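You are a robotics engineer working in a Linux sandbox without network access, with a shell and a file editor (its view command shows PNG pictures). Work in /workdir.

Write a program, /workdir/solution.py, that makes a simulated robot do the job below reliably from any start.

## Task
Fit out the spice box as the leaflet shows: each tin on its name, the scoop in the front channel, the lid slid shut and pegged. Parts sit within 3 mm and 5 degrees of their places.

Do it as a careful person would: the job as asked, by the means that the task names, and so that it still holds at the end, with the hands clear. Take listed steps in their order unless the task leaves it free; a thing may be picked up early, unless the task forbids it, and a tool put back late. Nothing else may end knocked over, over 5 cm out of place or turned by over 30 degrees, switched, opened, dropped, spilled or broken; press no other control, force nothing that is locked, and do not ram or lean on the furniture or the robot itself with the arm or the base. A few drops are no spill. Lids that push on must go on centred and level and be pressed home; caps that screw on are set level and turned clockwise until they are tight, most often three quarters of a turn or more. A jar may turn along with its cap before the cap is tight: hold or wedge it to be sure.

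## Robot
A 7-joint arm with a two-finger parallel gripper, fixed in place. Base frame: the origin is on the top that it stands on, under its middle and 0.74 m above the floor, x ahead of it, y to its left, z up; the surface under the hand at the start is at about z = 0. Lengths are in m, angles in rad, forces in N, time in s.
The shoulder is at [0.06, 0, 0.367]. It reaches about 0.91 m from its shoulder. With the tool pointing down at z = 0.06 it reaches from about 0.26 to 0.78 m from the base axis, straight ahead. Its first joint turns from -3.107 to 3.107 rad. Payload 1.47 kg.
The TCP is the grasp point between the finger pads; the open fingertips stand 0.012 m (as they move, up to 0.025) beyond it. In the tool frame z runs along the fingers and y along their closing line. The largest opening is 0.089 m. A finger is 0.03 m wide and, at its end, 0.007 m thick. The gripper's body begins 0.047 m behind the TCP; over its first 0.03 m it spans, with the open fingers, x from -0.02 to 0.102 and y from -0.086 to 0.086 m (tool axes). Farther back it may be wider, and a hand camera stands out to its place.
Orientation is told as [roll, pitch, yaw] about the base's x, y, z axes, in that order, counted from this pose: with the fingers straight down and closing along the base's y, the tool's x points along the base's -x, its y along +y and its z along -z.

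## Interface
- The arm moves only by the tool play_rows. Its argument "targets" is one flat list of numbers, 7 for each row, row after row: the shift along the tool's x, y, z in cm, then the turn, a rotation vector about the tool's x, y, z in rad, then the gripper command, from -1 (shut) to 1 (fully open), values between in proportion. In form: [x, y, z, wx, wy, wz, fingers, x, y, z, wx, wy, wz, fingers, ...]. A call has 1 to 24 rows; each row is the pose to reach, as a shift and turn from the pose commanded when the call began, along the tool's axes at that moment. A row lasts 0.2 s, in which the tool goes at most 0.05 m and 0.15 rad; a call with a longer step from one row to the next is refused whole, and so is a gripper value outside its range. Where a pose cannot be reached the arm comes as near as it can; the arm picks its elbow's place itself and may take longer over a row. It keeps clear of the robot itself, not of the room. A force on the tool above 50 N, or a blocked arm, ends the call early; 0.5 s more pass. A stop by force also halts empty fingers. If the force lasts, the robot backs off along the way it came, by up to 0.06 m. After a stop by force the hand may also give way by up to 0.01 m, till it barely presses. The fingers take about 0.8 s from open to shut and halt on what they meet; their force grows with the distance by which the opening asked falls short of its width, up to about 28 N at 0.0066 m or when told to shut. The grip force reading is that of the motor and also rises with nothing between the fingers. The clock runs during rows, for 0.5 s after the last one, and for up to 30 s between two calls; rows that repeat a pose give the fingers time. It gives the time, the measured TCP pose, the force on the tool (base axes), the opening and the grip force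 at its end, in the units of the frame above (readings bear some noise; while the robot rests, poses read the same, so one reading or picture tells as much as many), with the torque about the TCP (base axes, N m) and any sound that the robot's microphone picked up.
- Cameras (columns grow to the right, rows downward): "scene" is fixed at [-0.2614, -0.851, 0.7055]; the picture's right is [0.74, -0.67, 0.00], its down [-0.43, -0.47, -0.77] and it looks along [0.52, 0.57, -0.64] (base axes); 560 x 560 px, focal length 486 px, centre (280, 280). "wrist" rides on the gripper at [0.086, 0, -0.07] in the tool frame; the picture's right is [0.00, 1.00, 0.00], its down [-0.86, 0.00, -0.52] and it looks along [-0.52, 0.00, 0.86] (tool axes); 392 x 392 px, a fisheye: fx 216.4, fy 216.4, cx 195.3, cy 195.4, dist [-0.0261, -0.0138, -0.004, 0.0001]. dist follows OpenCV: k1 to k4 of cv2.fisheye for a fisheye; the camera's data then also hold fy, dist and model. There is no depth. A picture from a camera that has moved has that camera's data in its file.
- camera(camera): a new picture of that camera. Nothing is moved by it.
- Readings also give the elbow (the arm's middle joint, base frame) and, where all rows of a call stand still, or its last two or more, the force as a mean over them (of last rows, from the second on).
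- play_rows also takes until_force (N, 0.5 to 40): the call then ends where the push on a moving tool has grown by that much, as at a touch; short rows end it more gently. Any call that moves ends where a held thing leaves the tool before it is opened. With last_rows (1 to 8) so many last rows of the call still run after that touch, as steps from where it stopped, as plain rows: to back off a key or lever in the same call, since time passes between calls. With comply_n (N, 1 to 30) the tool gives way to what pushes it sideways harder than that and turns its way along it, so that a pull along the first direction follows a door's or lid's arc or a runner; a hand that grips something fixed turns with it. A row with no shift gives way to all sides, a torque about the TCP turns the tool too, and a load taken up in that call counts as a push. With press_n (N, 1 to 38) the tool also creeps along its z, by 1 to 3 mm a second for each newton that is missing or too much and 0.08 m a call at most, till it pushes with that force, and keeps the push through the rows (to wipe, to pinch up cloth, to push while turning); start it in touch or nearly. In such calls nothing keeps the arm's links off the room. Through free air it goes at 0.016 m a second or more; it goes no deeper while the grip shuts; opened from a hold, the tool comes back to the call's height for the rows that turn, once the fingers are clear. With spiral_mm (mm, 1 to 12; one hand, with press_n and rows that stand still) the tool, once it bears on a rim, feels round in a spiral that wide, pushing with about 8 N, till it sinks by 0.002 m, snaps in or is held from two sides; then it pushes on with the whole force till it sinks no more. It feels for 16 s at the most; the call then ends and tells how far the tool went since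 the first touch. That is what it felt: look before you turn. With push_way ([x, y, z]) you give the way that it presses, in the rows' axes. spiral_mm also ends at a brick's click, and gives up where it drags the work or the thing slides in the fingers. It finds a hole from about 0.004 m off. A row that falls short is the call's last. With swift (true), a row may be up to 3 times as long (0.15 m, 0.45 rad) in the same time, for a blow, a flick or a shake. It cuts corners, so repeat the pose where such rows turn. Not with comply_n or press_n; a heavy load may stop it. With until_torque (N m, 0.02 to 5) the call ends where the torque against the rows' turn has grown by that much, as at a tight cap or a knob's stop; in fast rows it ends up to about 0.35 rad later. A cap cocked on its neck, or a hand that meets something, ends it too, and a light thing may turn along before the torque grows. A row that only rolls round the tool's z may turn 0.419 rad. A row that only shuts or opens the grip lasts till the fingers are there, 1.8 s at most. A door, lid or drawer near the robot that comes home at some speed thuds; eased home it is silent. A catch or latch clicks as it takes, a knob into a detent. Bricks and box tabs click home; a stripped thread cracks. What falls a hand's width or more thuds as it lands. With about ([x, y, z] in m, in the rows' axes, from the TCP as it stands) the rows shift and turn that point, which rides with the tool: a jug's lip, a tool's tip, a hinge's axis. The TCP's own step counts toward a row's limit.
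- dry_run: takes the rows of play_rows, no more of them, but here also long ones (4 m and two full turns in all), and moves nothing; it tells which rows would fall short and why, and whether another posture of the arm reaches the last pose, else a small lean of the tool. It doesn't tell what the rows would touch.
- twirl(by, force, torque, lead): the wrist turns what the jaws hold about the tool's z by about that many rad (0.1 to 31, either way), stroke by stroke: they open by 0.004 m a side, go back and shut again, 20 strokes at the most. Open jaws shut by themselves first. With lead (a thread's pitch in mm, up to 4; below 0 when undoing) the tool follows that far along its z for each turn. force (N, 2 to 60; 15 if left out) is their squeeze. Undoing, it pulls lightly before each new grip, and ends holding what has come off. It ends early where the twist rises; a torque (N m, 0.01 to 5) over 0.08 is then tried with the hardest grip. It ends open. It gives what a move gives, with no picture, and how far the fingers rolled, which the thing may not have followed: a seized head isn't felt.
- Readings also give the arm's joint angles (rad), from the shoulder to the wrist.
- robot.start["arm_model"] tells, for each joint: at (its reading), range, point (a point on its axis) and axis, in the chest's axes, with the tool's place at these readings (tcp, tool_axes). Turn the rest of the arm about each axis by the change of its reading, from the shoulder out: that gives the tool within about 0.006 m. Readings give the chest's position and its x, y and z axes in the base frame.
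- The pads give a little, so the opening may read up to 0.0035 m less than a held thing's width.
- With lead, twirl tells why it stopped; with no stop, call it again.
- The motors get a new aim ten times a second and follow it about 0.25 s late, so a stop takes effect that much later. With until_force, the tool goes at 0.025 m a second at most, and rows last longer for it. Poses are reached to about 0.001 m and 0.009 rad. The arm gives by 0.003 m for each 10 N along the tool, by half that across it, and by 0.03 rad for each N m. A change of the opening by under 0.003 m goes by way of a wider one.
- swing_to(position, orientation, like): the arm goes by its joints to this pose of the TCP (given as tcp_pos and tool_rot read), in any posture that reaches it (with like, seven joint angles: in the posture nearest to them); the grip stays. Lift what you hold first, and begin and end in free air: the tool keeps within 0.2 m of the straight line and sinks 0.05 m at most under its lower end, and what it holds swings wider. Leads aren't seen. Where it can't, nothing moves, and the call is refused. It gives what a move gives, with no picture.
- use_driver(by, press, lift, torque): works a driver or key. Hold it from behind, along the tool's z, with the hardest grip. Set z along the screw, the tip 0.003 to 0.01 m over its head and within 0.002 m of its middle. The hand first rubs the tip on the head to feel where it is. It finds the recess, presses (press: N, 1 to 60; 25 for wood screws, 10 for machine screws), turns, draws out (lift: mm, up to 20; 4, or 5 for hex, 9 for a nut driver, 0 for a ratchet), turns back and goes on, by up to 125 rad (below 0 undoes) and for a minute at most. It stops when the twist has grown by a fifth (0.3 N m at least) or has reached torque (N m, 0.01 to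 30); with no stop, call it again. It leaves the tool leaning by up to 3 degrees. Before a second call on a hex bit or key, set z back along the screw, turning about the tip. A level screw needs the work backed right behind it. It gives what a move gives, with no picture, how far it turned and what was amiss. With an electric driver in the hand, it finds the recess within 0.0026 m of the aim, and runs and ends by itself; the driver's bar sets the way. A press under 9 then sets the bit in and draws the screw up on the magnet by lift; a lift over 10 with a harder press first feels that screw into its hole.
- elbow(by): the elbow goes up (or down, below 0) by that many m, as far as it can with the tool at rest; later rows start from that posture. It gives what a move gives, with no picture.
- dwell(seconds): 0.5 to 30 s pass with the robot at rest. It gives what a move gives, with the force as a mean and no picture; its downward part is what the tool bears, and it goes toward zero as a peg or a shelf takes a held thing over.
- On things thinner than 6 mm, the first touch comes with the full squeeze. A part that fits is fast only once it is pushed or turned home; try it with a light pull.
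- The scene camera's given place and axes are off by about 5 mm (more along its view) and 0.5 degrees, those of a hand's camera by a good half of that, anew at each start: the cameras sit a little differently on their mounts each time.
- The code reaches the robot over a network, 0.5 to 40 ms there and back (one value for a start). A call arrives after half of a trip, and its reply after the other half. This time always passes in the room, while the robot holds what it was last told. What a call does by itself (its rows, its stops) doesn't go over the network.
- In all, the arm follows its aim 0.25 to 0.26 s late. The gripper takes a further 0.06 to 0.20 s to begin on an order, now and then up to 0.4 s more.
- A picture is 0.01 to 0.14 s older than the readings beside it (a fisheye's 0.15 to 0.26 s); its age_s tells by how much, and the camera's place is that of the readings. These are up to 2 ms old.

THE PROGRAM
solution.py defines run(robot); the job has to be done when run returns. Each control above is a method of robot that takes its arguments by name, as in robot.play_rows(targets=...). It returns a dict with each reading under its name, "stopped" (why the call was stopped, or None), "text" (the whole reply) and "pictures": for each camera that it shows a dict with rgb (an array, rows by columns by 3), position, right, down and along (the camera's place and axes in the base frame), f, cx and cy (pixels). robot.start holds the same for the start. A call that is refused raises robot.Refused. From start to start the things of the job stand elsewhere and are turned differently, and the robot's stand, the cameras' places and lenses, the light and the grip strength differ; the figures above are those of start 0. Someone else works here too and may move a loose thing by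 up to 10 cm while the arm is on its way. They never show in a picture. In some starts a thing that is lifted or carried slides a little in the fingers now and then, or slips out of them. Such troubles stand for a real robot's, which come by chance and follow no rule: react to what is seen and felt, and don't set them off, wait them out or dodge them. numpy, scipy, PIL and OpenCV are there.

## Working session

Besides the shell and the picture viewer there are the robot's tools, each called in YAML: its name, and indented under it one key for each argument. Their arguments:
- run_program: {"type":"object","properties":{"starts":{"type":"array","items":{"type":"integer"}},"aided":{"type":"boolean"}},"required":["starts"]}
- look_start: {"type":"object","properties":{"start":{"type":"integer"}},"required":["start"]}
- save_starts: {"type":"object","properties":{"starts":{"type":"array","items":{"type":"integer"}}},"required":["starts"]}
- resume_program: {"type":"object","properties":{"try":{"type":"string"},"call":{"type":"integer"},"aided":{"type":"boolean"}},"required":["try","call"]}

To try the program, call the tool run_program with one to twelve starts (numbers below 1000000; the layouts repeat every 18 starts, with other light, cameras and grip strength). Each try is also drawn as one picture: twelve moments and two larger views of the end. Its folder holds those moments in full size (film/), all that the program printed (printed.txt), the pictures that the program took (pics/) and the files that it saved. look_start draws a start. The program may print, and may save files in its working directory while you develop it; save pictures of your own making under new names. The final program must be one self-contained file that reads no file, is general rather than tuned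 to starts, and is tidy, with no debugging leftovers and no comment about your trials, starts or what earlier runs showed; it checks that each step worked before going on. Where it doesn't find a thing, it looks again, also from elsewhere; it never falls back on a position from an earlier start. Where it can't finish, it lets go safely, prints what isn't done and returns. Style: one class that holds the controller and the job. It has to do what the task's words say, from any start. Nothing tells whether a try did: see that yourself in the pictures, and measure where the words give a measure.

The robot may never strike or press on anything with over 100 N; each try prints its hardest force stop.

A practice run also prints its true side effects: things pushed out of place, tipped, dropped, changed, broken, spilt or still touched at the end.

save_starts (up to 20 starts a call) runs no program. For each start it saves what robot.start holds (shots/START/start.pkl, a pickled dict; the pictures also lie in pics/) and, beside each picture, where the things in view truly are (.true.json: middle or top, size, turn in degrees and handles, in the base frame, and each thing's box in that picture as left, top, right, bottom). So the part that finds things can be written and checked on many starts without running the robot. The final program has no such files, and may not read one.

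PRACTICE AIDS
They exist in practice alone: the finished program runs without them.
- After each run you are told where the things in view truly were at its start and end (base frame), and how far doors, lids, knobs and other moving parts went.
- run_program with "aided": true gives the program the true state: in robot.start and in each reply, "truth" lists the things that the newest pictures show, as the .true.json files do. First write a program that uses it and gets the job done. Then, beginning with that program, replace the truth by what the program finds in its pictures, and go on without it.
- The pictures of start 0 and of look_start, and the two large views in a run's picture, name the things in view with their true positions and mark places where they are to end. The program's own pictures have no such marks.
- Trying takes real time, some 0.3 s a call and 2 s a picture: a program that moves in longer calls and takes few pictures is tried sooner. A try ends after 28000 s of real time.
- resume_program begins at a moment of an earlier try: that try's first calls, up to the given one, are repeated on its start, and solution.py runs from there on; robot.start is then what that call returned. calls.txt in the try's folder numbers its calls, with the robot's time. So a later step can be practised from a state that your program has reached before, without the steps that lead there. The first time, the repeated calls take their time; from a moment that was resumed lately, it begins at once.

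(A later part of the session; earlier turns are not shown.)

```bash
cd /workdir; cat src/find.py
```

```text
    # ----------------------------------------------------------------- looking

    def look(self):
        self.state = self.robot.dwell(seconds=0.6)
        return self.develop(self.robot.camera(camera='wrist')['pictures']['wrist'], self.hand, self.state['width'])

    def look_at(self, point, yaw, height, slant=10, aside=0.0):
        """A picture of a point, taken with the hand at a height and near a yaw; close to the robot the hand leans outward."""
        def stand(turn, lean):
            pivot = frame(point, bearing(point))
            T = frame((*point[:2], height), yaw + turn * DEG) @ frame((0.086 - (height + 0.07 - point[2]) * np.tan(slant * DEG), aside, 0))
            T = pivot @ mm(pitch=lean) @ inv(pivot) @ T
            wrist = (T @ mm(z=250))[:3, 3]
            shift = (wrist[:2] - AXIS) * (np.clip(radius(wrist), 0.24, 0.68) / radius(wrist) - 1)
            T[:3, 3] = (*T[:2, 3] + shift, max(height, self.ceiling + 0.02))
            while self.collides(T, self.opening, self.room + [ROBOT], 0.02):
                T[2, 3] += 0.02
            return self.strain(T) + abs(turn) / 90 + lean / 15 + 25 * np.linalg.norm(shift) + 20 * T[2, 3], T

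        self.opening = self.opening if self.held else OPEN
        self.travel(min((stand(*way) for way in product(range(-180, 180, 20), (0, 12, 24))), key=first)[1])
        return self.look()

    def survey(self, out=0.33):
        """Pictures of the whole table from high up; the arm starts on them with its elbow up and its joints unwound."""
        self.fingers(OPEN)
        self.go(frame((0, 0, max(0, 0.36 - self.hand[2, 3]))) @ self.hand)
        ways = np.array([60, 20, -20, -60]) * DEG * np.copysign(1, self.hand[1, 3])
        self.unwind(ways, out)
        views = []
        for way in ways:
            stand = frame(perch(way, out), way + np.pi, 0.45)
            if not self.collides(stand, OPEN, self.room, 0.005):
                self.travel(stand)
                views.append(self.look())
        return views

    def ground(self, views, paints, z):
        """For a grid of places at a height: the most and the mean that the views show of some paints, 0.4 if unseen."""
        grid = np.stack(np.meshgrid(np.arange(-0.15, 0.9, 0.004), np.arange(-0.9, 0.9, 0.004), [z], indexing='ij'), -1)[:, :, 0]
        seen = np.array([self.in_sight(v, grid, self.room) for v in views])
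        shown = np.array([self.sample(sum(v.paint[p] for p in paints), self.project(v, grid)) for v in views]) * seen
        return grid, shown.max(0), (shown.sum(0) + 0.04) / (seen.sum(0) + 0.1)

    def find_walls(self, views):
        """Fit a rectangle to the table's top, and take walls to stand on its edges but for the robot's own."""
        grid, _, shown = self.ground(views, ('table',), 0.003)

        def rectangle(yaw):
            T = frame(self.box[:3, 3], yaw * DEG)
            votes = np.histogram2d(*apply(inv(T), grid).reshape(-1, 3).T[:2], 240, [(-1.2, 1.2)] * 2, weights=(shown - 0.4).ravel())[0]
            spans = [(100, 140)] * 2
            for axis in (0, 1, 0, 1):
                total = np.cumsum(np.moveaxis(votes, axis, 0)[:, slice(*spans[1 - axis])].sum(1))
                spans[axis] = (total[:100].argmin() + 1, total[140:].argmax() + 141)
            return votes[slice(*spans[0]), slice(*spans[1])].sum(), T, 10 * np.array(spans) - 1200

        _, T, ((x0, x1), (y0, y1)) = max(map(rectangle, range(0, 90, 2)), key=first)
        edges = [T @ mm(yaw=yaw) @ mm(far) for yaw, far in ((0, x1), (90, y1), (180, -x0), (270, -y0))]
        self.room += [(WALL, edge) for edge in edges if apply(inv(edge), np.r_[AXIS, 0])[0] < -0.3]

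    def free_table(self, views, without=None):
        """A function that tells how far points are from anything that stands on the table."""
        grid, shown, _ = self.ground(views, ('table', 'black'), 0.003)
        free = cv2.medianBlur((shown > 0.5).astype(np.uint8), 3)
        under = (np.abs(apply(inv(self.box), grid)[..., :2]) < (0.101, 0.086)).all(2)
        free[under] = without == 'box'
        room = cv2.distanceTransform(cv2.morphologyEx(free, cv2.MORPH_CLOSE, np.ones((3, 3))), cv2.DIST_L2, 5) * 0.004

        def gap(points):
            i, j = np.moveaxis(np.round((points[..., :2] - grid[0, 0, :2]) / 0.004).astype(int), -1, 0)
            return room[np.clip(i, 0, room.shape[0] - 1), np.clip(j, 0, room.shape[1] - 1)]
        return gap

    def contents(self):
        """What may hide an edge in or near the box."""
        things = [(model, self.box @ T) for model, T in self.fitted]
        return things + ([(SHAPES[self.held], self.hand @ self.carried)] if self.held else [])

    def find_box(self, views, calibrate=False):
        model = SHAPES['box' if self.fitted else 'empty box']
        for _, guess in self.scan(model, np.eye(4), views, (0.36, 0), 0.6, 0.004, self.room, most=2):
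            if not self.room:
                self.room = [(SHAPES['leaflet'], T) for mark, T in
                                self.scan(SHAPES['leaflet'], np.eye(4), views, guess[:2, 3], 0.55, 0.008, most=1) if mark > 0.12]
            middle = guess[:3, 3] + (0, 0, 0.04)
            stands = ((60, 0.2, 12), (130, 0.16, 25), (180, 0.24, 8), (230, 0.16, 12), (300, 0.2, 25)) if calibrate else ((180, 0.24, 8),)
            close = [self.look_at(middle, bearing(middle) + turn * DEG, z, slant) for turn, z, slant in stands]
            T = self.facing(self.scan(model, np.eye(4), close[-1:], middle, 0.12, 0.003, most=1)[0][1])
            close = [v for v in close if self.support(model, T, [v])[1] > 0.3]
            if len(close) < (4 if calibrate else 1):
                continue
            self.box, mount = T, self.mount
            T = self.fit(model, T, close, (5, 5, 0, 0, 0, 3), self.contents(), reaches=(6, 4, 3, 2, 1.5, 1.5), calibrate=calibrate)
            if self.support(model, T, close, self.contents())[0] > 0.7:
                self.box = T
                return close
            self.mount = mount
        raise Trouble('the box was not found')

    def facing(self, T):
        """A pose found for the box, turned to face the way that the box did before."""
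        return T if self.box is None else min(T, T @ mm(yaw=180), key=lambda pose: turn_of(inv(self.box) @ pose))

    def track_box(self, view):
        """Bring the box's pose up to date from a picture; False if it does not show the box near where it was."""
        model, before = SHAPES['box'], self.box
        for reach in (0, 0.03, 0.13):
            if reach:
                found = self.scan(model, np.eye(4), [view], before[:2, 3], reach, 0.0025, self.contents()[len(self.fitted):], most=1)
                self.box = self.facing(found[0][1])
            self.box = self.fit(model, self.box, [view], (3, 3, 0, 0, 0, 2), self.contents(), reaches=(4, 3, 2, 1.5))
            if self.support(model, self.box, [view], self.contents())[0] > 0.6:
                return True
        self.box = before
        return False

    def see_box(self, view):
        """Track the box, from higher up if need be; False if the hand had to move for it."""
        if self.track_box(view):
            return True
        for height in (0.22, 0.3):
            if self.track_box(self.look_at(self.box[:3, 3], angles(self.hand)[0], height, 5)):
                return False
        if self.held:
            raise Trouble('the box is no longer in sight')
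        self.find_box(self.survey())
        return False

    def take_stock(self, views):
        """Find the boards in a survey and take nearer pictures of each."""
        grid, _, shown = self.ground(views, ('board',), 0.01)
        shown[(np.abs(apply(inv(self.box), grid)[..., :2]) < (0.11, 0.095)).all(2)] = 0
        mask = cv2.morphologyEx((shown > 0.45).astype(np.uint8), cv2.MORPH_OPEN, np.ones((2, 2)))
        outlines = cv2.findContours(cv2.morphologyEx(mask, cv2.MORPH_CLOSE, np.ones((7, 7))), cv2.RETR_EXTERNAL, cv2.CHAIN_APPROX_SIMPLE)[0]
        rectangles = [cv2.minAreaRect(c) for c in sorted(outlines, key=cv2.contourArea)[::-1][:2] if cv2.contourArea(c) > 500]
        self.boards = [(slab(2 * height + 2, 2 * width + 2, 9), frame((*grid[0, 0, :2] + 0.004 * np.array([row, col]), 0), -turn * DEG))
                       for (col, row), (width, height), turn in rectangles]
        self.overview, self.emptied, self.parked = views + self.view_boards(), [], []

    def view_boards(self):
        middles = sorted((T[:3, 3] for _, T in self.boards), key=lambda p: np.linalg.norm(p - self.hand[:3, 3]))
        return [self.look_at(middle, bearing(middle) + turn * DEG, 0.26, 12) for middle in middles for turn in (125, 235)]

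    def known(self):
        """All that stands in a known place and may hide a loose part."""
        return self.room + [(SHAPES['box'], self.box)] + self.contents()

    def levels(self, name, point, reach):
        """The heights in mm of the flat tops that a part may rest on within reach of a point."""
        boxed = (np.abs(apply(inv(self.box), point)[:2]) < np.array([0.095, 0.08]) + reach).all()
        off = min([(np.abs(apply(inv(T), point)[:2]) - board.blocks[0, 1, :2]).max() for board, T in self.boards] or [0])
        return (([16, 10] if name == 'scoop' else [10]) * int(boxed or off < reach + 0.06) + [0] * int(off > -reach - 0.02)
                + {'scoop': [38], 'lid': [58.1, 69], 'peg': [63.1]}.get(name, []) * int(boxed))

    def mark(self, name, T, views):
        """How well the pictures bear a part's pose out; 0 for a pose inside the table, the box or a part that is fitted already."""
        model, inner = SHAPES[name], apply(inv(self.box) @ T, SHAPES[name].middle)
        if apply(T, model.hull)[:, 2].min() < -0.003 or within(apply(T, model.spots[0][0]), self.known(), 0.0005).mean() > 0.25:
            return 0.0
        if name == 'peg' and (np.abs(inner[:2]) < (0.093, 0.078)).all() and (inner[2] < 0.06 or np.hypot(*inner[:2]) < 0.02):
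            return 0.0
        return np.prod(self.support(model, T, views, self.known()))

    def refine(self, name, T, views):
        """The mark and the best fit near a rough pose; the part keeps its height and its lean."""
        model, upright = SHAPES[name], tilt_of(T) < 0.6
        pivot = frame(apply(T, model.middle), angles(T)[0] if upright else 0)
        play = (3, 3, 0, 0, 0, 3 * bool(model.period or tilt_of(T) % np.pi > 0.01))
        starts = [mm(x, yaw=yaw) for x in (0, -3, 3) for yaw in (0, -2, 2)] if 'divider' in name else [np.eye(4)]
        if name == 'lid':
            T = self.hole_last(self.fit(model, T, views, play, self.known(), pivot), views)
        fits = [self.fit(model, pivot @ start @ inv(pivot) @ T, views, play, self.known(), pivot, (4, 3, 2, 1.5)) for start in starts]
        return max(((self.mark(name, T, views), T) for T in fits), key=first)

    def spot(self, name, views, point, reach, rests):
        """The best mark and pose of a part that lies in one of some ways within reach of a point; the right way up is the likeliest."""
        cell = 0.002 if reach > 0.04 else 0.0013
        rough = [guess for rest in rests for guess in self.scan(SHAPES[name], rest, views, point, reach, cell, self.known(), most=2)]
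        found = [self.refine(name, T, views) for _, T in sorted(rough, key=first, reverse=True)[:6]]
        mark, T = max(found, key=lambda fit: fit[0] * (1 - 0.18 * (name != 'peg' and tilt_of(fit[1]) > 1)))
        self.note('spot', name, round(mark, 2), T)
        return mark, T

    def inspect(self, name, views, point):
        """The mark and the pose of a part that may lie or lean in any way near a point; the first picture is from above."""
        model, kind, eye = SHAPES[name], KINDS[name], self.eye(views[0])
        resting = self.spot(name, views, point, 0.045, [laid(name, *way, z) for way in RESTS[kind] for z in self.levels(name, point, 0.03)])
        boxed = (np.abs(apply(inv(self.box), point)[:2]) < (0.14, 0.125)).all()
        if resting[0] > (0.5 if name == 'scoop' and not boxed else 0.65):
            return resting
        loose = np.array([1, 1, 1, kind != 'scoop', 1, 1])
        guesses = [guess for way in RESTS[kind] + LEANS[kind] for z in [7] + [35, 62] * int(boxed)
                   for guess in self.scan(model, laid(name, *way, z), views[:1], point, 0.045, (1.3 if name == 'peg' else 2.4) * MM, self.known(), most=1)]

        def fitted(T, play, reaches):
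            T = self.fit(model, T, views, play * loose, self.known(), frame(apply(T, model.middle), angles(T)[0]), reaches)
            return self.mark(name, T, views), T

        fits = [resting]
        for _, T in sorted(guesses, key=first, reverse=True)[:12]:
            ray = eye - apply(T, model.middle)
            fits += [fitted(frame(ray / ray[2] * rise * MM) @ T, (5, 5, 5, 10, 10, 5), (7, 5, 3, 2)) for rise in (-14, -7, 0, 7, 14, 24)]
        for size in (12, 6, 3):
            best = max(fits, key=first)[1]
            middle = frame(apply(best, model.middle), angles(best)[0])
            starts = [middle @ twist(sign * size * np.repeat([0.5 * MM, DEG], 3) * np.eye(6)[k]) @ inv(middle) @ best
                      for k in np.flatnonzero(loose) for sign in (-1, 1)]
            starts += [best @ mm(z=2 * model.middle[2] / MM, roll=180)] * (kind in ('divider', 'scoop'))
            fits += [fitted(T, (3, 3, 3, 6, 6, 3), (4, 3, 2, 1.5)) for T in starts]
        mark, best = max(fits, key=first)
        if not model.period:
            best = frame(best[:3, 3], np.arctan2(best[1, 2], best[0, 2]), tilt_of(best))
        mark, best = max(resting, (mark * (0.7 if name == 'scoop' and not boxed else 0.9), self.hole_last(best, views) if name == 'lid' else best), key=first)
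        self.note('inspect', name, round(mark, 2), best)
        return mark, best

    def guesses(self, name, views, centres, reach, most, fallen):
        """Rough poses of a part in wide pictures, the likeliest first, each in a place of its own."""
        model, ways, out = SHAPES[name], RESTS[KINDS[name]], []
        ways, others = (ways, self.known()) if fallen else (ways[:1 + (name == 'peg')], self.room + [(SOLID_BOX, self.box)])
        seen = [apply(pose, model.middle) for other, pose in self.contents() if other is model] + self.emptied * (not fallen)
        seen += [self.box[:3, 3]] * (name == 'peg')
        found = [guess for centre in centres for way in ways for z in {10} | {58.1, 63.1} & set(self.levels(name, centre, reach) * fallen)
                 for guess in self.scan(model, laid(name, *way, z), views, centre, reach, 0.003 if reach < 0.5 else 0.004, others, 3 + len(seen))]
        for mark, T in sorted(found, key=first, reverse=True):
            middle = apply(T, model.middle)
            if len(out) < most and all(np.linalg.norm((middle - p)[:2]) > 0.025 for p in seen):
                self.note('guess', name, round(mark, 2), T)
                seen.append(middle)
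                out.append(T)
        return out

    def leads(self, name):
        """Places to look for a part, and whether it may have fallen there: where it was last, then all over the table."""
        if self.last_seen is not None:
            point, self.last_seen = self.last_seen, None
            wide = self.look_at(point, angles(self.hand)[0], 0.24, 5)
            self.track_box(wide)
            yield from ((T, True) for T in self.guesses(name, [wide], [point], 0.17, 2, True) + [frame(point)])
        else:
            # The tins' knobs look much like the peg, so it is sought in new pictures.
            views = self.view_boards() if name == 'peg' else self.overview
            yield from ((T, False) for T in self.guesses(name, views, [T[:3, 3] for _, T in self.boards], 0.3, 2, False))
        for out in (0.33, 0.4):
            views = self.survey(out)
            self.find_box(views)
            self.take_stock(views)
            yield from ((T, True) for T in self.guesses(name, self.overview, [np.array([0.25, 0, 0])], 0.66, 4, True))

    def find(self, name):
        """A loose part's pose and the close pictures that show it."""
        model, ways = SHAPES[name], RESTS[KINDS[name]][:1 + (name == 'peg')]
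        for guess, fallen in self.leads(name):
            point, rise = apply(guess, model.middle), 0.04 * (name == 'lid')
            if not fallen:
                yaw = angles(guess)[0] if model.period else angles(self.box)[0]
                yaw = min(yaw, yaw + np.pi, key=lambda a: self.strain(frame(point, a)))
                views = [self.look_at(point, yaw, 0.15 + rise, 10, {'divider': 0.04, 'scoop': 0.05}.get(KINDS[name], 0))]
                for reach in (0.025, 0.13):
                    mark, T = self.spot(name, views, point, reach, [laid(name, *way, z) for way in ways for z in self.levels(name, point, 0)])
                    if mark > 0.45:
                        return T, views
                point = apply(T, model.middle) if mark > 0.25 else point
            rise += max(0, point[2] - 0.04)
            views = [self.look_at(point, bearing(point) + turn * DEG, z + rise, slant) for turn, z, slant in ((180, 0.17, 3), (130, 0.14, 27), (230, 0.14, 27))]
            mark, T = self.inspect(name, views, point)
            if mark > 0.36:
                return self.notches_right(name, T, views) if name in DIVIDERS else T, views
        raise Trouble(f'the {name} was not found')
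```

```bash
cd /workdir; sed -n 1,330p src/job.py
```

```text
    # ---------------------------------------------------------------- handling

    @staticmethod
    def grasps(name, pose):
        """(cost, the hand's pose in the part's frame) for the ways to take a part that can go on to its place."""
        if name == 'peg' and 1.3 < tilt_of(pose) < 1.85:
            level = inv(pose) @ frame(apply(pose, np.array([0, 0, 29 * MM])), np.arctan2(pose[1, 2], pose[0, 2]))
            return [(0, level @ mm(-10.6, 0, 5.1, pitch=45) @ mm(z=25))]
        if tilt_of(pose) > (0.55 if name in (*TINS, 'lid') else 0.2):
            return []
        if name == 'long divider':
            return [(0, mm(0, 0, 50, yaw)) for yaw in (0, 180)]
        if name == 'short divider':
            return [(0, mm(yaw=yaw) @ mm(22, 0, 50)) for yaw in (0, 180)]
        if name == 'scoop':
            return [(0.3 * (yaw == 0), mm(-25, 0, 28.5, yaw)) for yaw in (0, 180)]
        if name == 'lid':
            return [(abs(yaw) / 30 + back / 60 + abs(lean) / 12, mm(z=20, yaw=yaw + back, pitch=lean) @ mm(z=16 + abs(lean) / 8))
                    for yaw in range(-30, 31, 15) for back in (0, 180) for lean in (0, -15, 15)]
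        if name == 'peg':
            return [(0, mm(z=48, yaw=yaw)) for yaw in range(0, 360, 20)]
        return [(abs(lean) / 10, mm(z=40, yaw=yaw, pitch=lean) @ mm(z=19.5 + abs(lean) / 4)) for yaw in (0, 90, 180, 270) for lean in (0, -12)]

    @staticmethod
    def seats(name, place, grasp):
        """(cost, pose in the box's frame) in which a part may be let go."""
        if name == 'scoop':
            return [(0, place @ mm(55, 1.5, 0) @ mm(pitch=14) @ mm(-55))]
        if name == 'peg' and tilt_of(grasp) > 0.3:
            return [(abs(yaw) / 20, place @ frame(yaw=yaw * DEG - np.arctan2(grasp[1, 2], grasp[0, 2]))) for yaw in (0, -20, 20, -40, 40, -70, 70)]
        if name == 'peg':
            return [(abs(yaw) / 200, place @ frame(yaw=yaw * DEG - angles(grasp)[0])) for yaw in range(-180, 180, 45)]
        if name in TINS:
            return [(3 * (yaw != 0), place @ mm(yaw=yaw)) for yaw in (0, 90, 180, 270)]
        return [(0, place @ mm(yaw=yaw)) for yaw in (0, 180)[:1 + ('divider' in name)]]

    def awkward(self, T):
        """The cost of taking a part with the hand at a pose; it is high near poses that have failed."""
        tips = T @ mm(z=-20)
        return self.strain(T) + sum(3 for B in self.blocked if np.linalg.norm((B @ mm(z=-20) - tips)[:3, 3]) < 0.012
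                                    and tilt_of(inv(B) @ T) < 0.35 and abs(B[:3, 1] @ T[:3, 1]) > 0.9)

    def open_way(self, T, wide, near):
        """Whether the open hand can come down its axis to a pose."""
        return not (self.collides(T, wide, self.room, 0.005) or self.collides(T, wide, [ROBOT], 0.01)
                    or any(self.collides(T @ mm(z=z), wide, near, 0.001) for z in (0, 10, 25, 45)))

    def options(self, name, pose, place, near):
        """(cost, grasp, seat), the best first, for each way to take a part and fit it that looks clear."""
        out, (usual, width, _) = [], JAWS[name]
        for cost, T in self.grasps(name, pose):
            wide = next((wide for wide in (usual, width + 0.006) if self.open_way(pose @ T, wide, near)), None)
            for extra, seat in self.seats(name, place, T) if wide else ():
                ends = [self.box @ seat @ T] + [self.box @ frame((RUN_UP, 0, 0)) @ seat @ T] * (name == 'lid')
                out.append((cost + extra + (wide < usual) + self.awkward(pose @ T) + sum(map(self.strain, ends))
                            + 0.05 * turn_of(inv(self.hand) @ pose @ T), grip(T, width, wide), seat))
        return sorted((option for option in out if option[0] < 10), key=first)

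    @staticmethod
    def landing_costs(name, grasp):
        """The cost of each landing for a part held so: endless where the hand would lean too far or meet the table or the box."""
        costs, poses = landings(name)
        lean = np.arccos(np.clip(poses[:, 2, :3] @ grasp.held[:3, 2], -1, 1)) / DEG
        points = apply(grasp.held, np.vstack([hand_points(grasp.width), hand_points(grasp.wide)]))
        x, z = (points @ poses[:, k, :3].T + poses[:, k, 3] for k in (0, 2))
        walled = ((x > -0.001) & (z < 0.072)).any(0) & (np.abs(poses[:, 2, 0]) > 0.9) & (name in DIVIDERS)
        drop = np.maximum(0, -z.min(0) / MM)
        return np.where((lean < 76) & (drop < 2.5) & ~walled, costs + (lean / 50) ** 2 + drop / 2, np.inf)

    def regrasps(self, name, pose, near):
        """Ways to take a part that only serve to lay it down better, the best first."""
        model, found = SHAPES[name], []
        pads = [(0, 0, 11), (0.3, 0, 7), (0.6, 0, 4), (0.9, 0, 2.6), (0.6, 8, 7), (0.6, -8, 7), (1.2, 12, 3), (1.2, -12, 3)]
        spares = [(0, 0.03 if self.ceiling else 0.012), (0.6, 0.0065)]
        for (cost, pinch, width, twists), turn in product(pinches(name, pose), range(0, 360, 10)):
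            for roll in twists:
                hand, squared = pinch @ mm(roll=roll) @ mm(pitch=turn), pinch @ mm(pitch=turn)
                lean, across = tilt_of(pose @ hand) / DEG, width * (np.cos(roll * DEG) + 0.85 * abs(np.sin(roll * DEG)))
                for flip, (loose, aside, depth), (tight, spare) in product((0, 180), pads, spares) if lean < 58 else ():
                    pad = mm(yaw=flip) @ mm(aside, 0, finger_reach(width) - depth)
                    grasp = grip(hand @ pad, width, round(across + spare, 4), squared @ pad)
                    if apply(pose @ grasp.T, hand_points(grasp.wide))[:, 2].min() > 0:
                        found.append((cost + loose + tight + abs(roll) / 25 + (lean / 50) ** 2
                                      + self.awkward(pose @ grasp.T) + self.landing_costs(name, grasp).min(), grasp))
        itself = [(model, np.eye(4))]
        for cost, grasp in sorted(found, key=first):
            part = apply(inv(grasp.T), model.hull)
            if (cost < 22 and part[np.abs(part[:, 0] + 0.035) < 0.07, 2].max() < 0.038
                    and not self.collides(grasp.held, grasp.width, itself, -0.001)
                    and not any(self.collides(grasp.T @ mm(z=z), grasp.wide, itself, 0.001) for z in (0, 8, 20))
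                    and self.open_way(pose @ grasp.T, grasp.wide, near)):
                self.note('regrasp', round(cost, 1), grasp.T, grasp.width, grasp.wide)
                yield grasp

    def neighbours(self, name, pose, views):
        """What stands so near a part that the fingers have to mind it; other loose parts count once it has strayed."""
        near = [TABLE, (SHAPES['box'], self.box)] + self.boards + self.clips + self.contents()
        point = apply(pose, SHAPES[name].middle)
        loose = {other for other, _ in STEPS[len(self.fitted) + 1:]} if len(views) > 1 else set()
        for other in sorted(loose | ({'block'} if loose or name == 'peg' else set())):
            model, hiding = SHAPES[other], self.known() + [(SHAPES[name], pose)]
            for _, T in self.scan(model, mm(z=16 if other == 'scoop' else 10), views, point, 0.07 + model.hull[:, 0].max(), 0.002, hiding, most=1):
                T = self.fit(model, T, views, (2, 2, 0, 0, 0, 3 * bool(model.period)), hiding)
                if np.prod(self.support(model, T, views, hiding)) > 0.4 and np.linalg.norm((apply(T, model.middle) - point)[:2]) > 0.012:
                    self.note('near', other, T)
                    near.append((model, T))
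        return near

    def can_take(self, pose, grasp):
        goal = pose @ grasp.T
        return self.reachable([goal @ mm(z=60), goal @ mm(z=22), goal, frame((0, 0, 0.012)) @ goal], grasp.wide)

    def lettering(self, pose, view):
        """A tin's pose turned so that its name reads from -y, as the labels in the box do."""
        ticks = np.arange(-24, 24.1, 0.5)
        top = self.sample(view.rgb, self.project(view, apply(pose, MM * lattice(ticks, ticks, [30]).reshape(97, 97, 3))), cv2.INTER_CUBIC).mean(2)
        fine = np.abs(top - cv2.GaussianBlur(top, (0, 0), 2.5))
        band = lattice(np.arange(-12, 12.1), np.arange(-16.5, -11.4), [0])
        yaw = max(range(0, 360, 2), key=lambda a: np.sqrt(self.sample(fine, 2 * apply(mm(yaw=a), band)[:, 1::-1] + 48)).mean())
        return pose @ mm(yaw=yaw)

    def look_again(self, name, pose, views):
        """A part's pose with one more picture, taken from right above it."""
        middle = apply(pose, SHAPES[name].middle)
        rests = [frame((-middle[0], -middle[1], 0)) @ pose]
        if len(views) == 1:
            rests += [laid(name, 90 * (tilt_of(pose) > 1), 0, z) for z in self.levels(name, middle, 0)]
        mark, now = self.spot(name, views + [self.look()], middle, 0.008, rests)
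        if mark < 0.33:
            raise Trouble(f'the {name} is no longer where it was seen')
        spins = (0, 180) if SHAPES[name].period else range(360)
        return min((now @ mm(yaw=spin) for spin in spins), key=lambda T: turn_of(inv(pose) @ T))

    def take(self, name, pose, grasp, views=None):
        """Grip a part; with the pictures that showed it, look once more first."""
        self.opening = grasp.wide
        self.travel(pose @ grasp.T @ mm(z=60))
        pose = self.look_again(name, pose, views) if views else pose
        goal, middle = pose @ grasp.T, apply(pose, SHAPES[name].middle)
        self.last_seen = middle * (1, 1, 0)
        self.blocked.append(goal)
        self.settle(goal @ mm(z=22))
        # Fingertips that go down almost to the top on which the part lies feel for that top, then rise by their arc.
        low = apply(goal, hand_points(grasp.width))[:, 2].min() < apply(pose, SHAPES[name].hull)[:, 2].min() + 0.002
        arc = (finger_reach(grasp.width) - finger_reach(grasp.wide)) * MM
        met = self.touch(goal @ frame((0, 0, -(arc + 0.002) * low)), 3, 0.002)
        if met and (inv(goal) @ self.hand)[2, 3] > 0.003:
            raise Trouble(f'the fingers met something on their way to the {name}')
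        if met:
            self.move(frame((0, 0, arc + 0.0006)) @ self.hand, rest=1)
        elif np.abs((inv(goal) @ self.hand)[:2, 3]).max() > 0.6 * MM:
            self.settle(goal)
        self.fingers(0)
        self.note('grip', name, self.state['width'], inv(goal) @ self.hand, met)
        if not grasp.width - 0.002 < self.state['width'] < grasp.width + 0.005:
            raise Trouble(f'the fingers did not close on the {name}')
        # The pads centre and square the part, so only the hand's miss along their faces counts.
        miss = inv(goal) @ self.hand
        self.gripped = self.carried = inv(grasp.held @ frame(miss[:3, 3] * (1, 0, 1), pitch=angles(miss)[1]))
        self.held, self.grasp, self.last_seen, self.blocked, self.ceiling = name, grasp, None, [], 0.0
        self.emptied.append(middle)
        self.parked = [p for p in self.parked if np.linalg.norm((p - middle)[:2]) > 0.06]

    def lift(self):
        """Raise the part just taken, and bring it out from under the robot's plate."""
        self.move(frame((0, 0, 0.012)) @ self.hand, step=0.006)
        up = frame((0, 0, 0.028)) @ self.hand
        self.move(up if tilt_of(up) < 0.1 or plate_gap(up[None, :3, 3]) > 0.09 else self.hand @ mm(z=28), step=0.015)
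        out = frame((*0.01 * (self.hand[:2, 3] - AXIS) / radius(self.hand[:3, 3]), 0))
        clear = self.hand
        while plate_gap(apply(clear, self.load())) < 0.012 or (self.held == 'lid' and radius(clear[:3, 3]) < 0.21):
            clear = out @ clear
        self.move(clear, step=0.015)

    def check_hold(self, view):
        """Measure how a tin, the lid or the peg sits in the fingers now; it may have slid down or swung between the pads."""
        model, pivot = SHAPES[self.held], frame((view.hand @ mm(z=-18))[:3, 3], angles(view.hand)[0])
        play = {'peg': (0.3, 0.3, 2, 0.5, 0.7, 0), 'lid': (0.7, 0.7, 2, 2, 3, 2)}.get(self.held, (0.4, 0.4, 2, 0.7, 2, 0))

        def fitted(start):
            T = self.fit(model, pivot @ start @ inv(pivot) @ view.hand @ self.gripped, [view], play, pivot=pivot)
            return self.support(model, T, [view])[0], inv(view.hand) @ T

        mark, self.carried = fitted(np.eye(4))
        swings = (0,) if self.held == 'peg' else (0, -4, 4, -9, 9)
        slid = max((fitted(mm(z=z, pitch=pitch)) for z in (0, -3, -6, -9) for pitch in swings), key=first)
        self.note('hold', self.held, round(mark, 2), mm(z=18) @ self.carried @ inv(self.gripped) @ mm(z=-18),
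                  round(slid[0], 2), mm(z=18) @ slid[1] @ inv(self.gripped) @ mm(z=-18))
        if slid[0] > mark + 0.12:
            self.gripped = self.carried = slid[1]

    def hand_for(self, pose):
        """The hand's pose that puts the held part at a pose in the box's frame."""
        return self.box @ pose @ inv(self.carried)

    def held_pose(self):
        """The held part's pose in the box's frame."""
        return inv(self.box) @ self.hand @ self.carried

    def line_up(self, pose):
        """Bring the held part to a pose in the box's frame, measuring both the box and the hold there."""
        for _ in range(4):
            self.travel(self.hand_for(pose))
            view = self.look()
            if self.held in (*TINS, 'lid', 'peg'):
                self.check_hold(view)
            if self.see_box(view) and np.linalg.norm((self.hand_for(pose) - self.hand)[:3, 3]) < 0.008:
                return
        raise Trouble('the box keeps moving')

    def depth_left(self, seat):
        return self.held_pose()[2, 3] - seat[2, 3]

    def let_go(self, opening=None):
        name = self.part_with()
        self.fingers(opening or JAWS[name][2])
        self.move(self.hand @ mm(z=20), step=0.008)
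        self.move(self.hand @ mm(z=25) if opening else frame((0, 0, 0.05)) @ self.hand)

    def clearings(self, name, rest):
        """(cost, pose) for a part let go in some way on free table; a divider on end is to lean on a wall of the box."""
        model, gap = SHAPES[name], self.free_table(self.overview)
        if on_end(name, rest):
            walls = [self.box @ mm(yaw=yaw) @ mm(-4 - (80.5 if yaw % 180 else 95.5), y) for yaw in range(0, 360, 90) for y in (-45, -20, 20, 45)]
            return [(8 * (gap(apply(T, MM * lattice([-18], (-24, 0, 24), [0]))).min() < 0.003), T @ rest) for T in walls]
        size = np.linalg.norm((model.hull - model.middle)[:, :2], axis=1).max()
        spots = lattice(np.arange(0, 0.7, 0.02), np.arange(-0.6, 0.6, 0.02), [0])
        room = np.min([gap(spots)] + [np.linalg.norm((spots - p)[:, :2], axis=1) - 0.05 for p in self.parked], axis=0)
        costs = 60 * np.maximum(0, size + 0.05 - room) + 1.5 * np.linalg.norm(spots - self.hand[:3, 3], axis=1)
        costs[(radius(spots) < 0.27) | (radius(spots) > 0.55) | (plate_gap(spots[:, None]) < size + 0.04)] = np.inf
        out = []
        for _ in range(5):
            spot = spots[costs.argmin()]
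            out += [(costs.min(), frame(spot, yaw * DEG) @ rest) for yaw in range(0, 360, 20)]
            costs[np.linalg.norm(spots - spot, axis=1) < 0.08] = np.inf
        return out

    def parking(self, name, place):
        """A pose on the table for the held part, in reach of the hand as it holds it now and as it will take it next."""
        costs, rests, near = self.landing_costs(name, self.grasp), landings(name)[1], [(SOLID_BOX, self.box)]
        tall = near + [(slab(*model.blocks[0, 1, :2] / MM, 58), T) for model, T in self.boards]

        def cost(T):
            goal = T @ inv(self.carried)
            yaw, pitch, roll = angles(goal)
            if self.grasps(name, T):
                ahead = min([option[0] for option in self.options(name, T, place, near)] + [10])
            else:
                later = T @ mm(40 * T[2, 0], 0, 22, pitch=45 * T[2, 0]) @ mm(z=15) if on_end(name, T) else frame(goal[:3, 3], yaw, -pitch, -roll)
                ahead = min(self.strain(later @ mm(yaw=yaw)) + 10 * self.collides(later @ mm(yaw=yaw), self.grasp.wide, self.room, 0.01) for yaw in (0, 180))
            return (self.strain(goal) + ahead + 3 * self.collides(goal, self.grasp.wide, tall, 0.005)
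                    + 30 * (not self.open_way(goal, self.grasp.wide, near) or self.collides(goal, self.grasp.wide, self.room, 0.02, self.load())))

        for k in np.argsort(costs)[:min(6, np.isfinite(costs).sum())]:
            for mark, T in sorted(((extra + cost(T), T) for extra, T in self.clearings(name, rests[k])), key=first)[:8]:
                goal = T @ inv(self.carried)
                if mark < 25 and self.reachable([frame((0, 0, 0.04)) @ goal, goal, goal @ mm(z=45)], self.opening):
                    self.note('park', round(costs[k], 1), round(mark, 1), T, goal)
                    return T
        raise Trouble(f'found no place to lay the {name} down')

    def set_aside(self, name, place):
        """Put the held part down in the best way that its grasp allows; returns its pose."""
        for _ in range(3):
            pose = self.parking(name, place)
            goal = pose @ inv(self.carried)
            self.travel(frame((0, 0, max(0.03, self.clear_height(goal) - goal[2, 3]))) @ goal)
            self.touch(frame((0, 0, -0.012)) @ goal, 1.5, 0.003)
            if self.hand[2, 3] - goal[2, 3] < 0.016:
                break
            self.parked.append(apply(pose, SHAPES[name].middle))
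        else:
            raise Trouble(f'something is in the way wherever the {name} is to be laid down')
        if 'divider' in name and tilt_of(pose) < 0.1:
            self.touch(frame((0, 0, -0.006)) @ self.hand, 4, 0.002)
        elif on_end(name, pose):
            self.move(mm(z=1.5) @ self.hand)
            self.touch(frame(0.05 * pose[:3, 0] * pose[2, 0] * (1, 1, 0)) @ self.hand, 0.7, 0.001)
            self.touch(mm(z=-4) @ self.hand, 0.7, 0.001)
        self.note('laid', self.hand @ self.carried)
        pose = self.hand @ self.carried
        self.let_go(self.grasp.width + 0.012)
        top = apply(pose, SHAPES[name].hull)[:, 2].max()
        self.ceiling = top + 0.02 if top > 0.09 else 0.0
        return pose

    def drag_clear(self, name, pose, near):
        """Hook the shut fingers behind a part that cannot be gripped where it lies, and draw it away from the robot's plate or the box."""
        model, half = SHAPES[name], np.array([0.095, 0.08, 1])
        heights = apply(pose, model.hull)[:, 2]
        point = np.r_[apply(pose, model.middle)[:2], max(heights.max() - 0.009, heights.min() + 0.001)]
        away = min(point - np.r_[np.clip(point, *0.8 * np.array(PLATE))[:2], point[2]],
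                   point - apply(self.box, np.clip(apply(inv(self.box), point), -half, half)), key=np.linalg.norm)
        start = frame(point, np.arctan2(away[1], away[0]))
        for lean in (0, 15, 30, 36, 42) if np.linalg.norm(away) > 0.002 else ():
            hooks = [start @ mm(-back, pitch=lean) @ mm(-15, 0, finger_reach(0), 180) for back in range(4, 60, 2)]
            hook = next((mm(*-2 * start[:3, 0]) @ T for T in hooks if self.open_way(T, 0.0, near + [(model, pose)])), None)
            if hook is not None and self.reachable([mm(z=7) @ hook @ mm(z=50), mm(z=7) @ hook, hook], 0.0):
                break
        else:
            raise Trouble(f'found no way to take the {name}')
        self.opening, self.last_seen = 0.0, (point + 0.04 * start[:3, 0]) * (1, 1, 0)
        self.travel(mm(z=7) @ hook @ mm(z=50))
        self.settle(mm(z=7) @ hook @ mm(z=15))
        if self.touch(mm(z=7) @ hook, 2, 0.002) or self.touch(hook, 2, 0.002):
            self.move(mm(z=1) @ self.hand)
        self.note('hook', hook, self.hand)
        self.touch(mm(*55 * start[:3, 0]) @ self.hand, 8)
        self.move(mm(*-4 * start[:3, 0]) @ self.hand @ mm(z=40), step=0.012)

    def fetch(self, name, place):
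        """Find a part and take it in a way that suits its place, turning it over first if need be; returns its seat."""
        pose, views = self.find(name)
        if name in CLIPS and len(views) == 1 and pose[2, 3] > 0.008:
            self.clips.append((CLIPS[name], pose))
        for _ in range(6):
            near = self.neighbours(name, pose, views)
            pose = self.lettering(pose, views[0]) if name in TINS and tilt_of(pose) < 0.55 else pose
            for cost, grasp, seat in self.options(name, pose, place, near)[:8]:
                if self.can_take(pose, grasp):
                    self.note('take', name, round(cost, 1), pose @ grasp.T)
                    self.take(name, pose, grasp, views)
                    if not self.in_groove():
                        self.lift()
                    return seat
            grasp = next((g for g in islice(self.regrasps(name, pose, near), 60) if self.can_take(pose, g)), None)
            if grasp:
                self.take(name, pose, grasp)
                self.lift()
                pose = self.set_aside(name, place)
```

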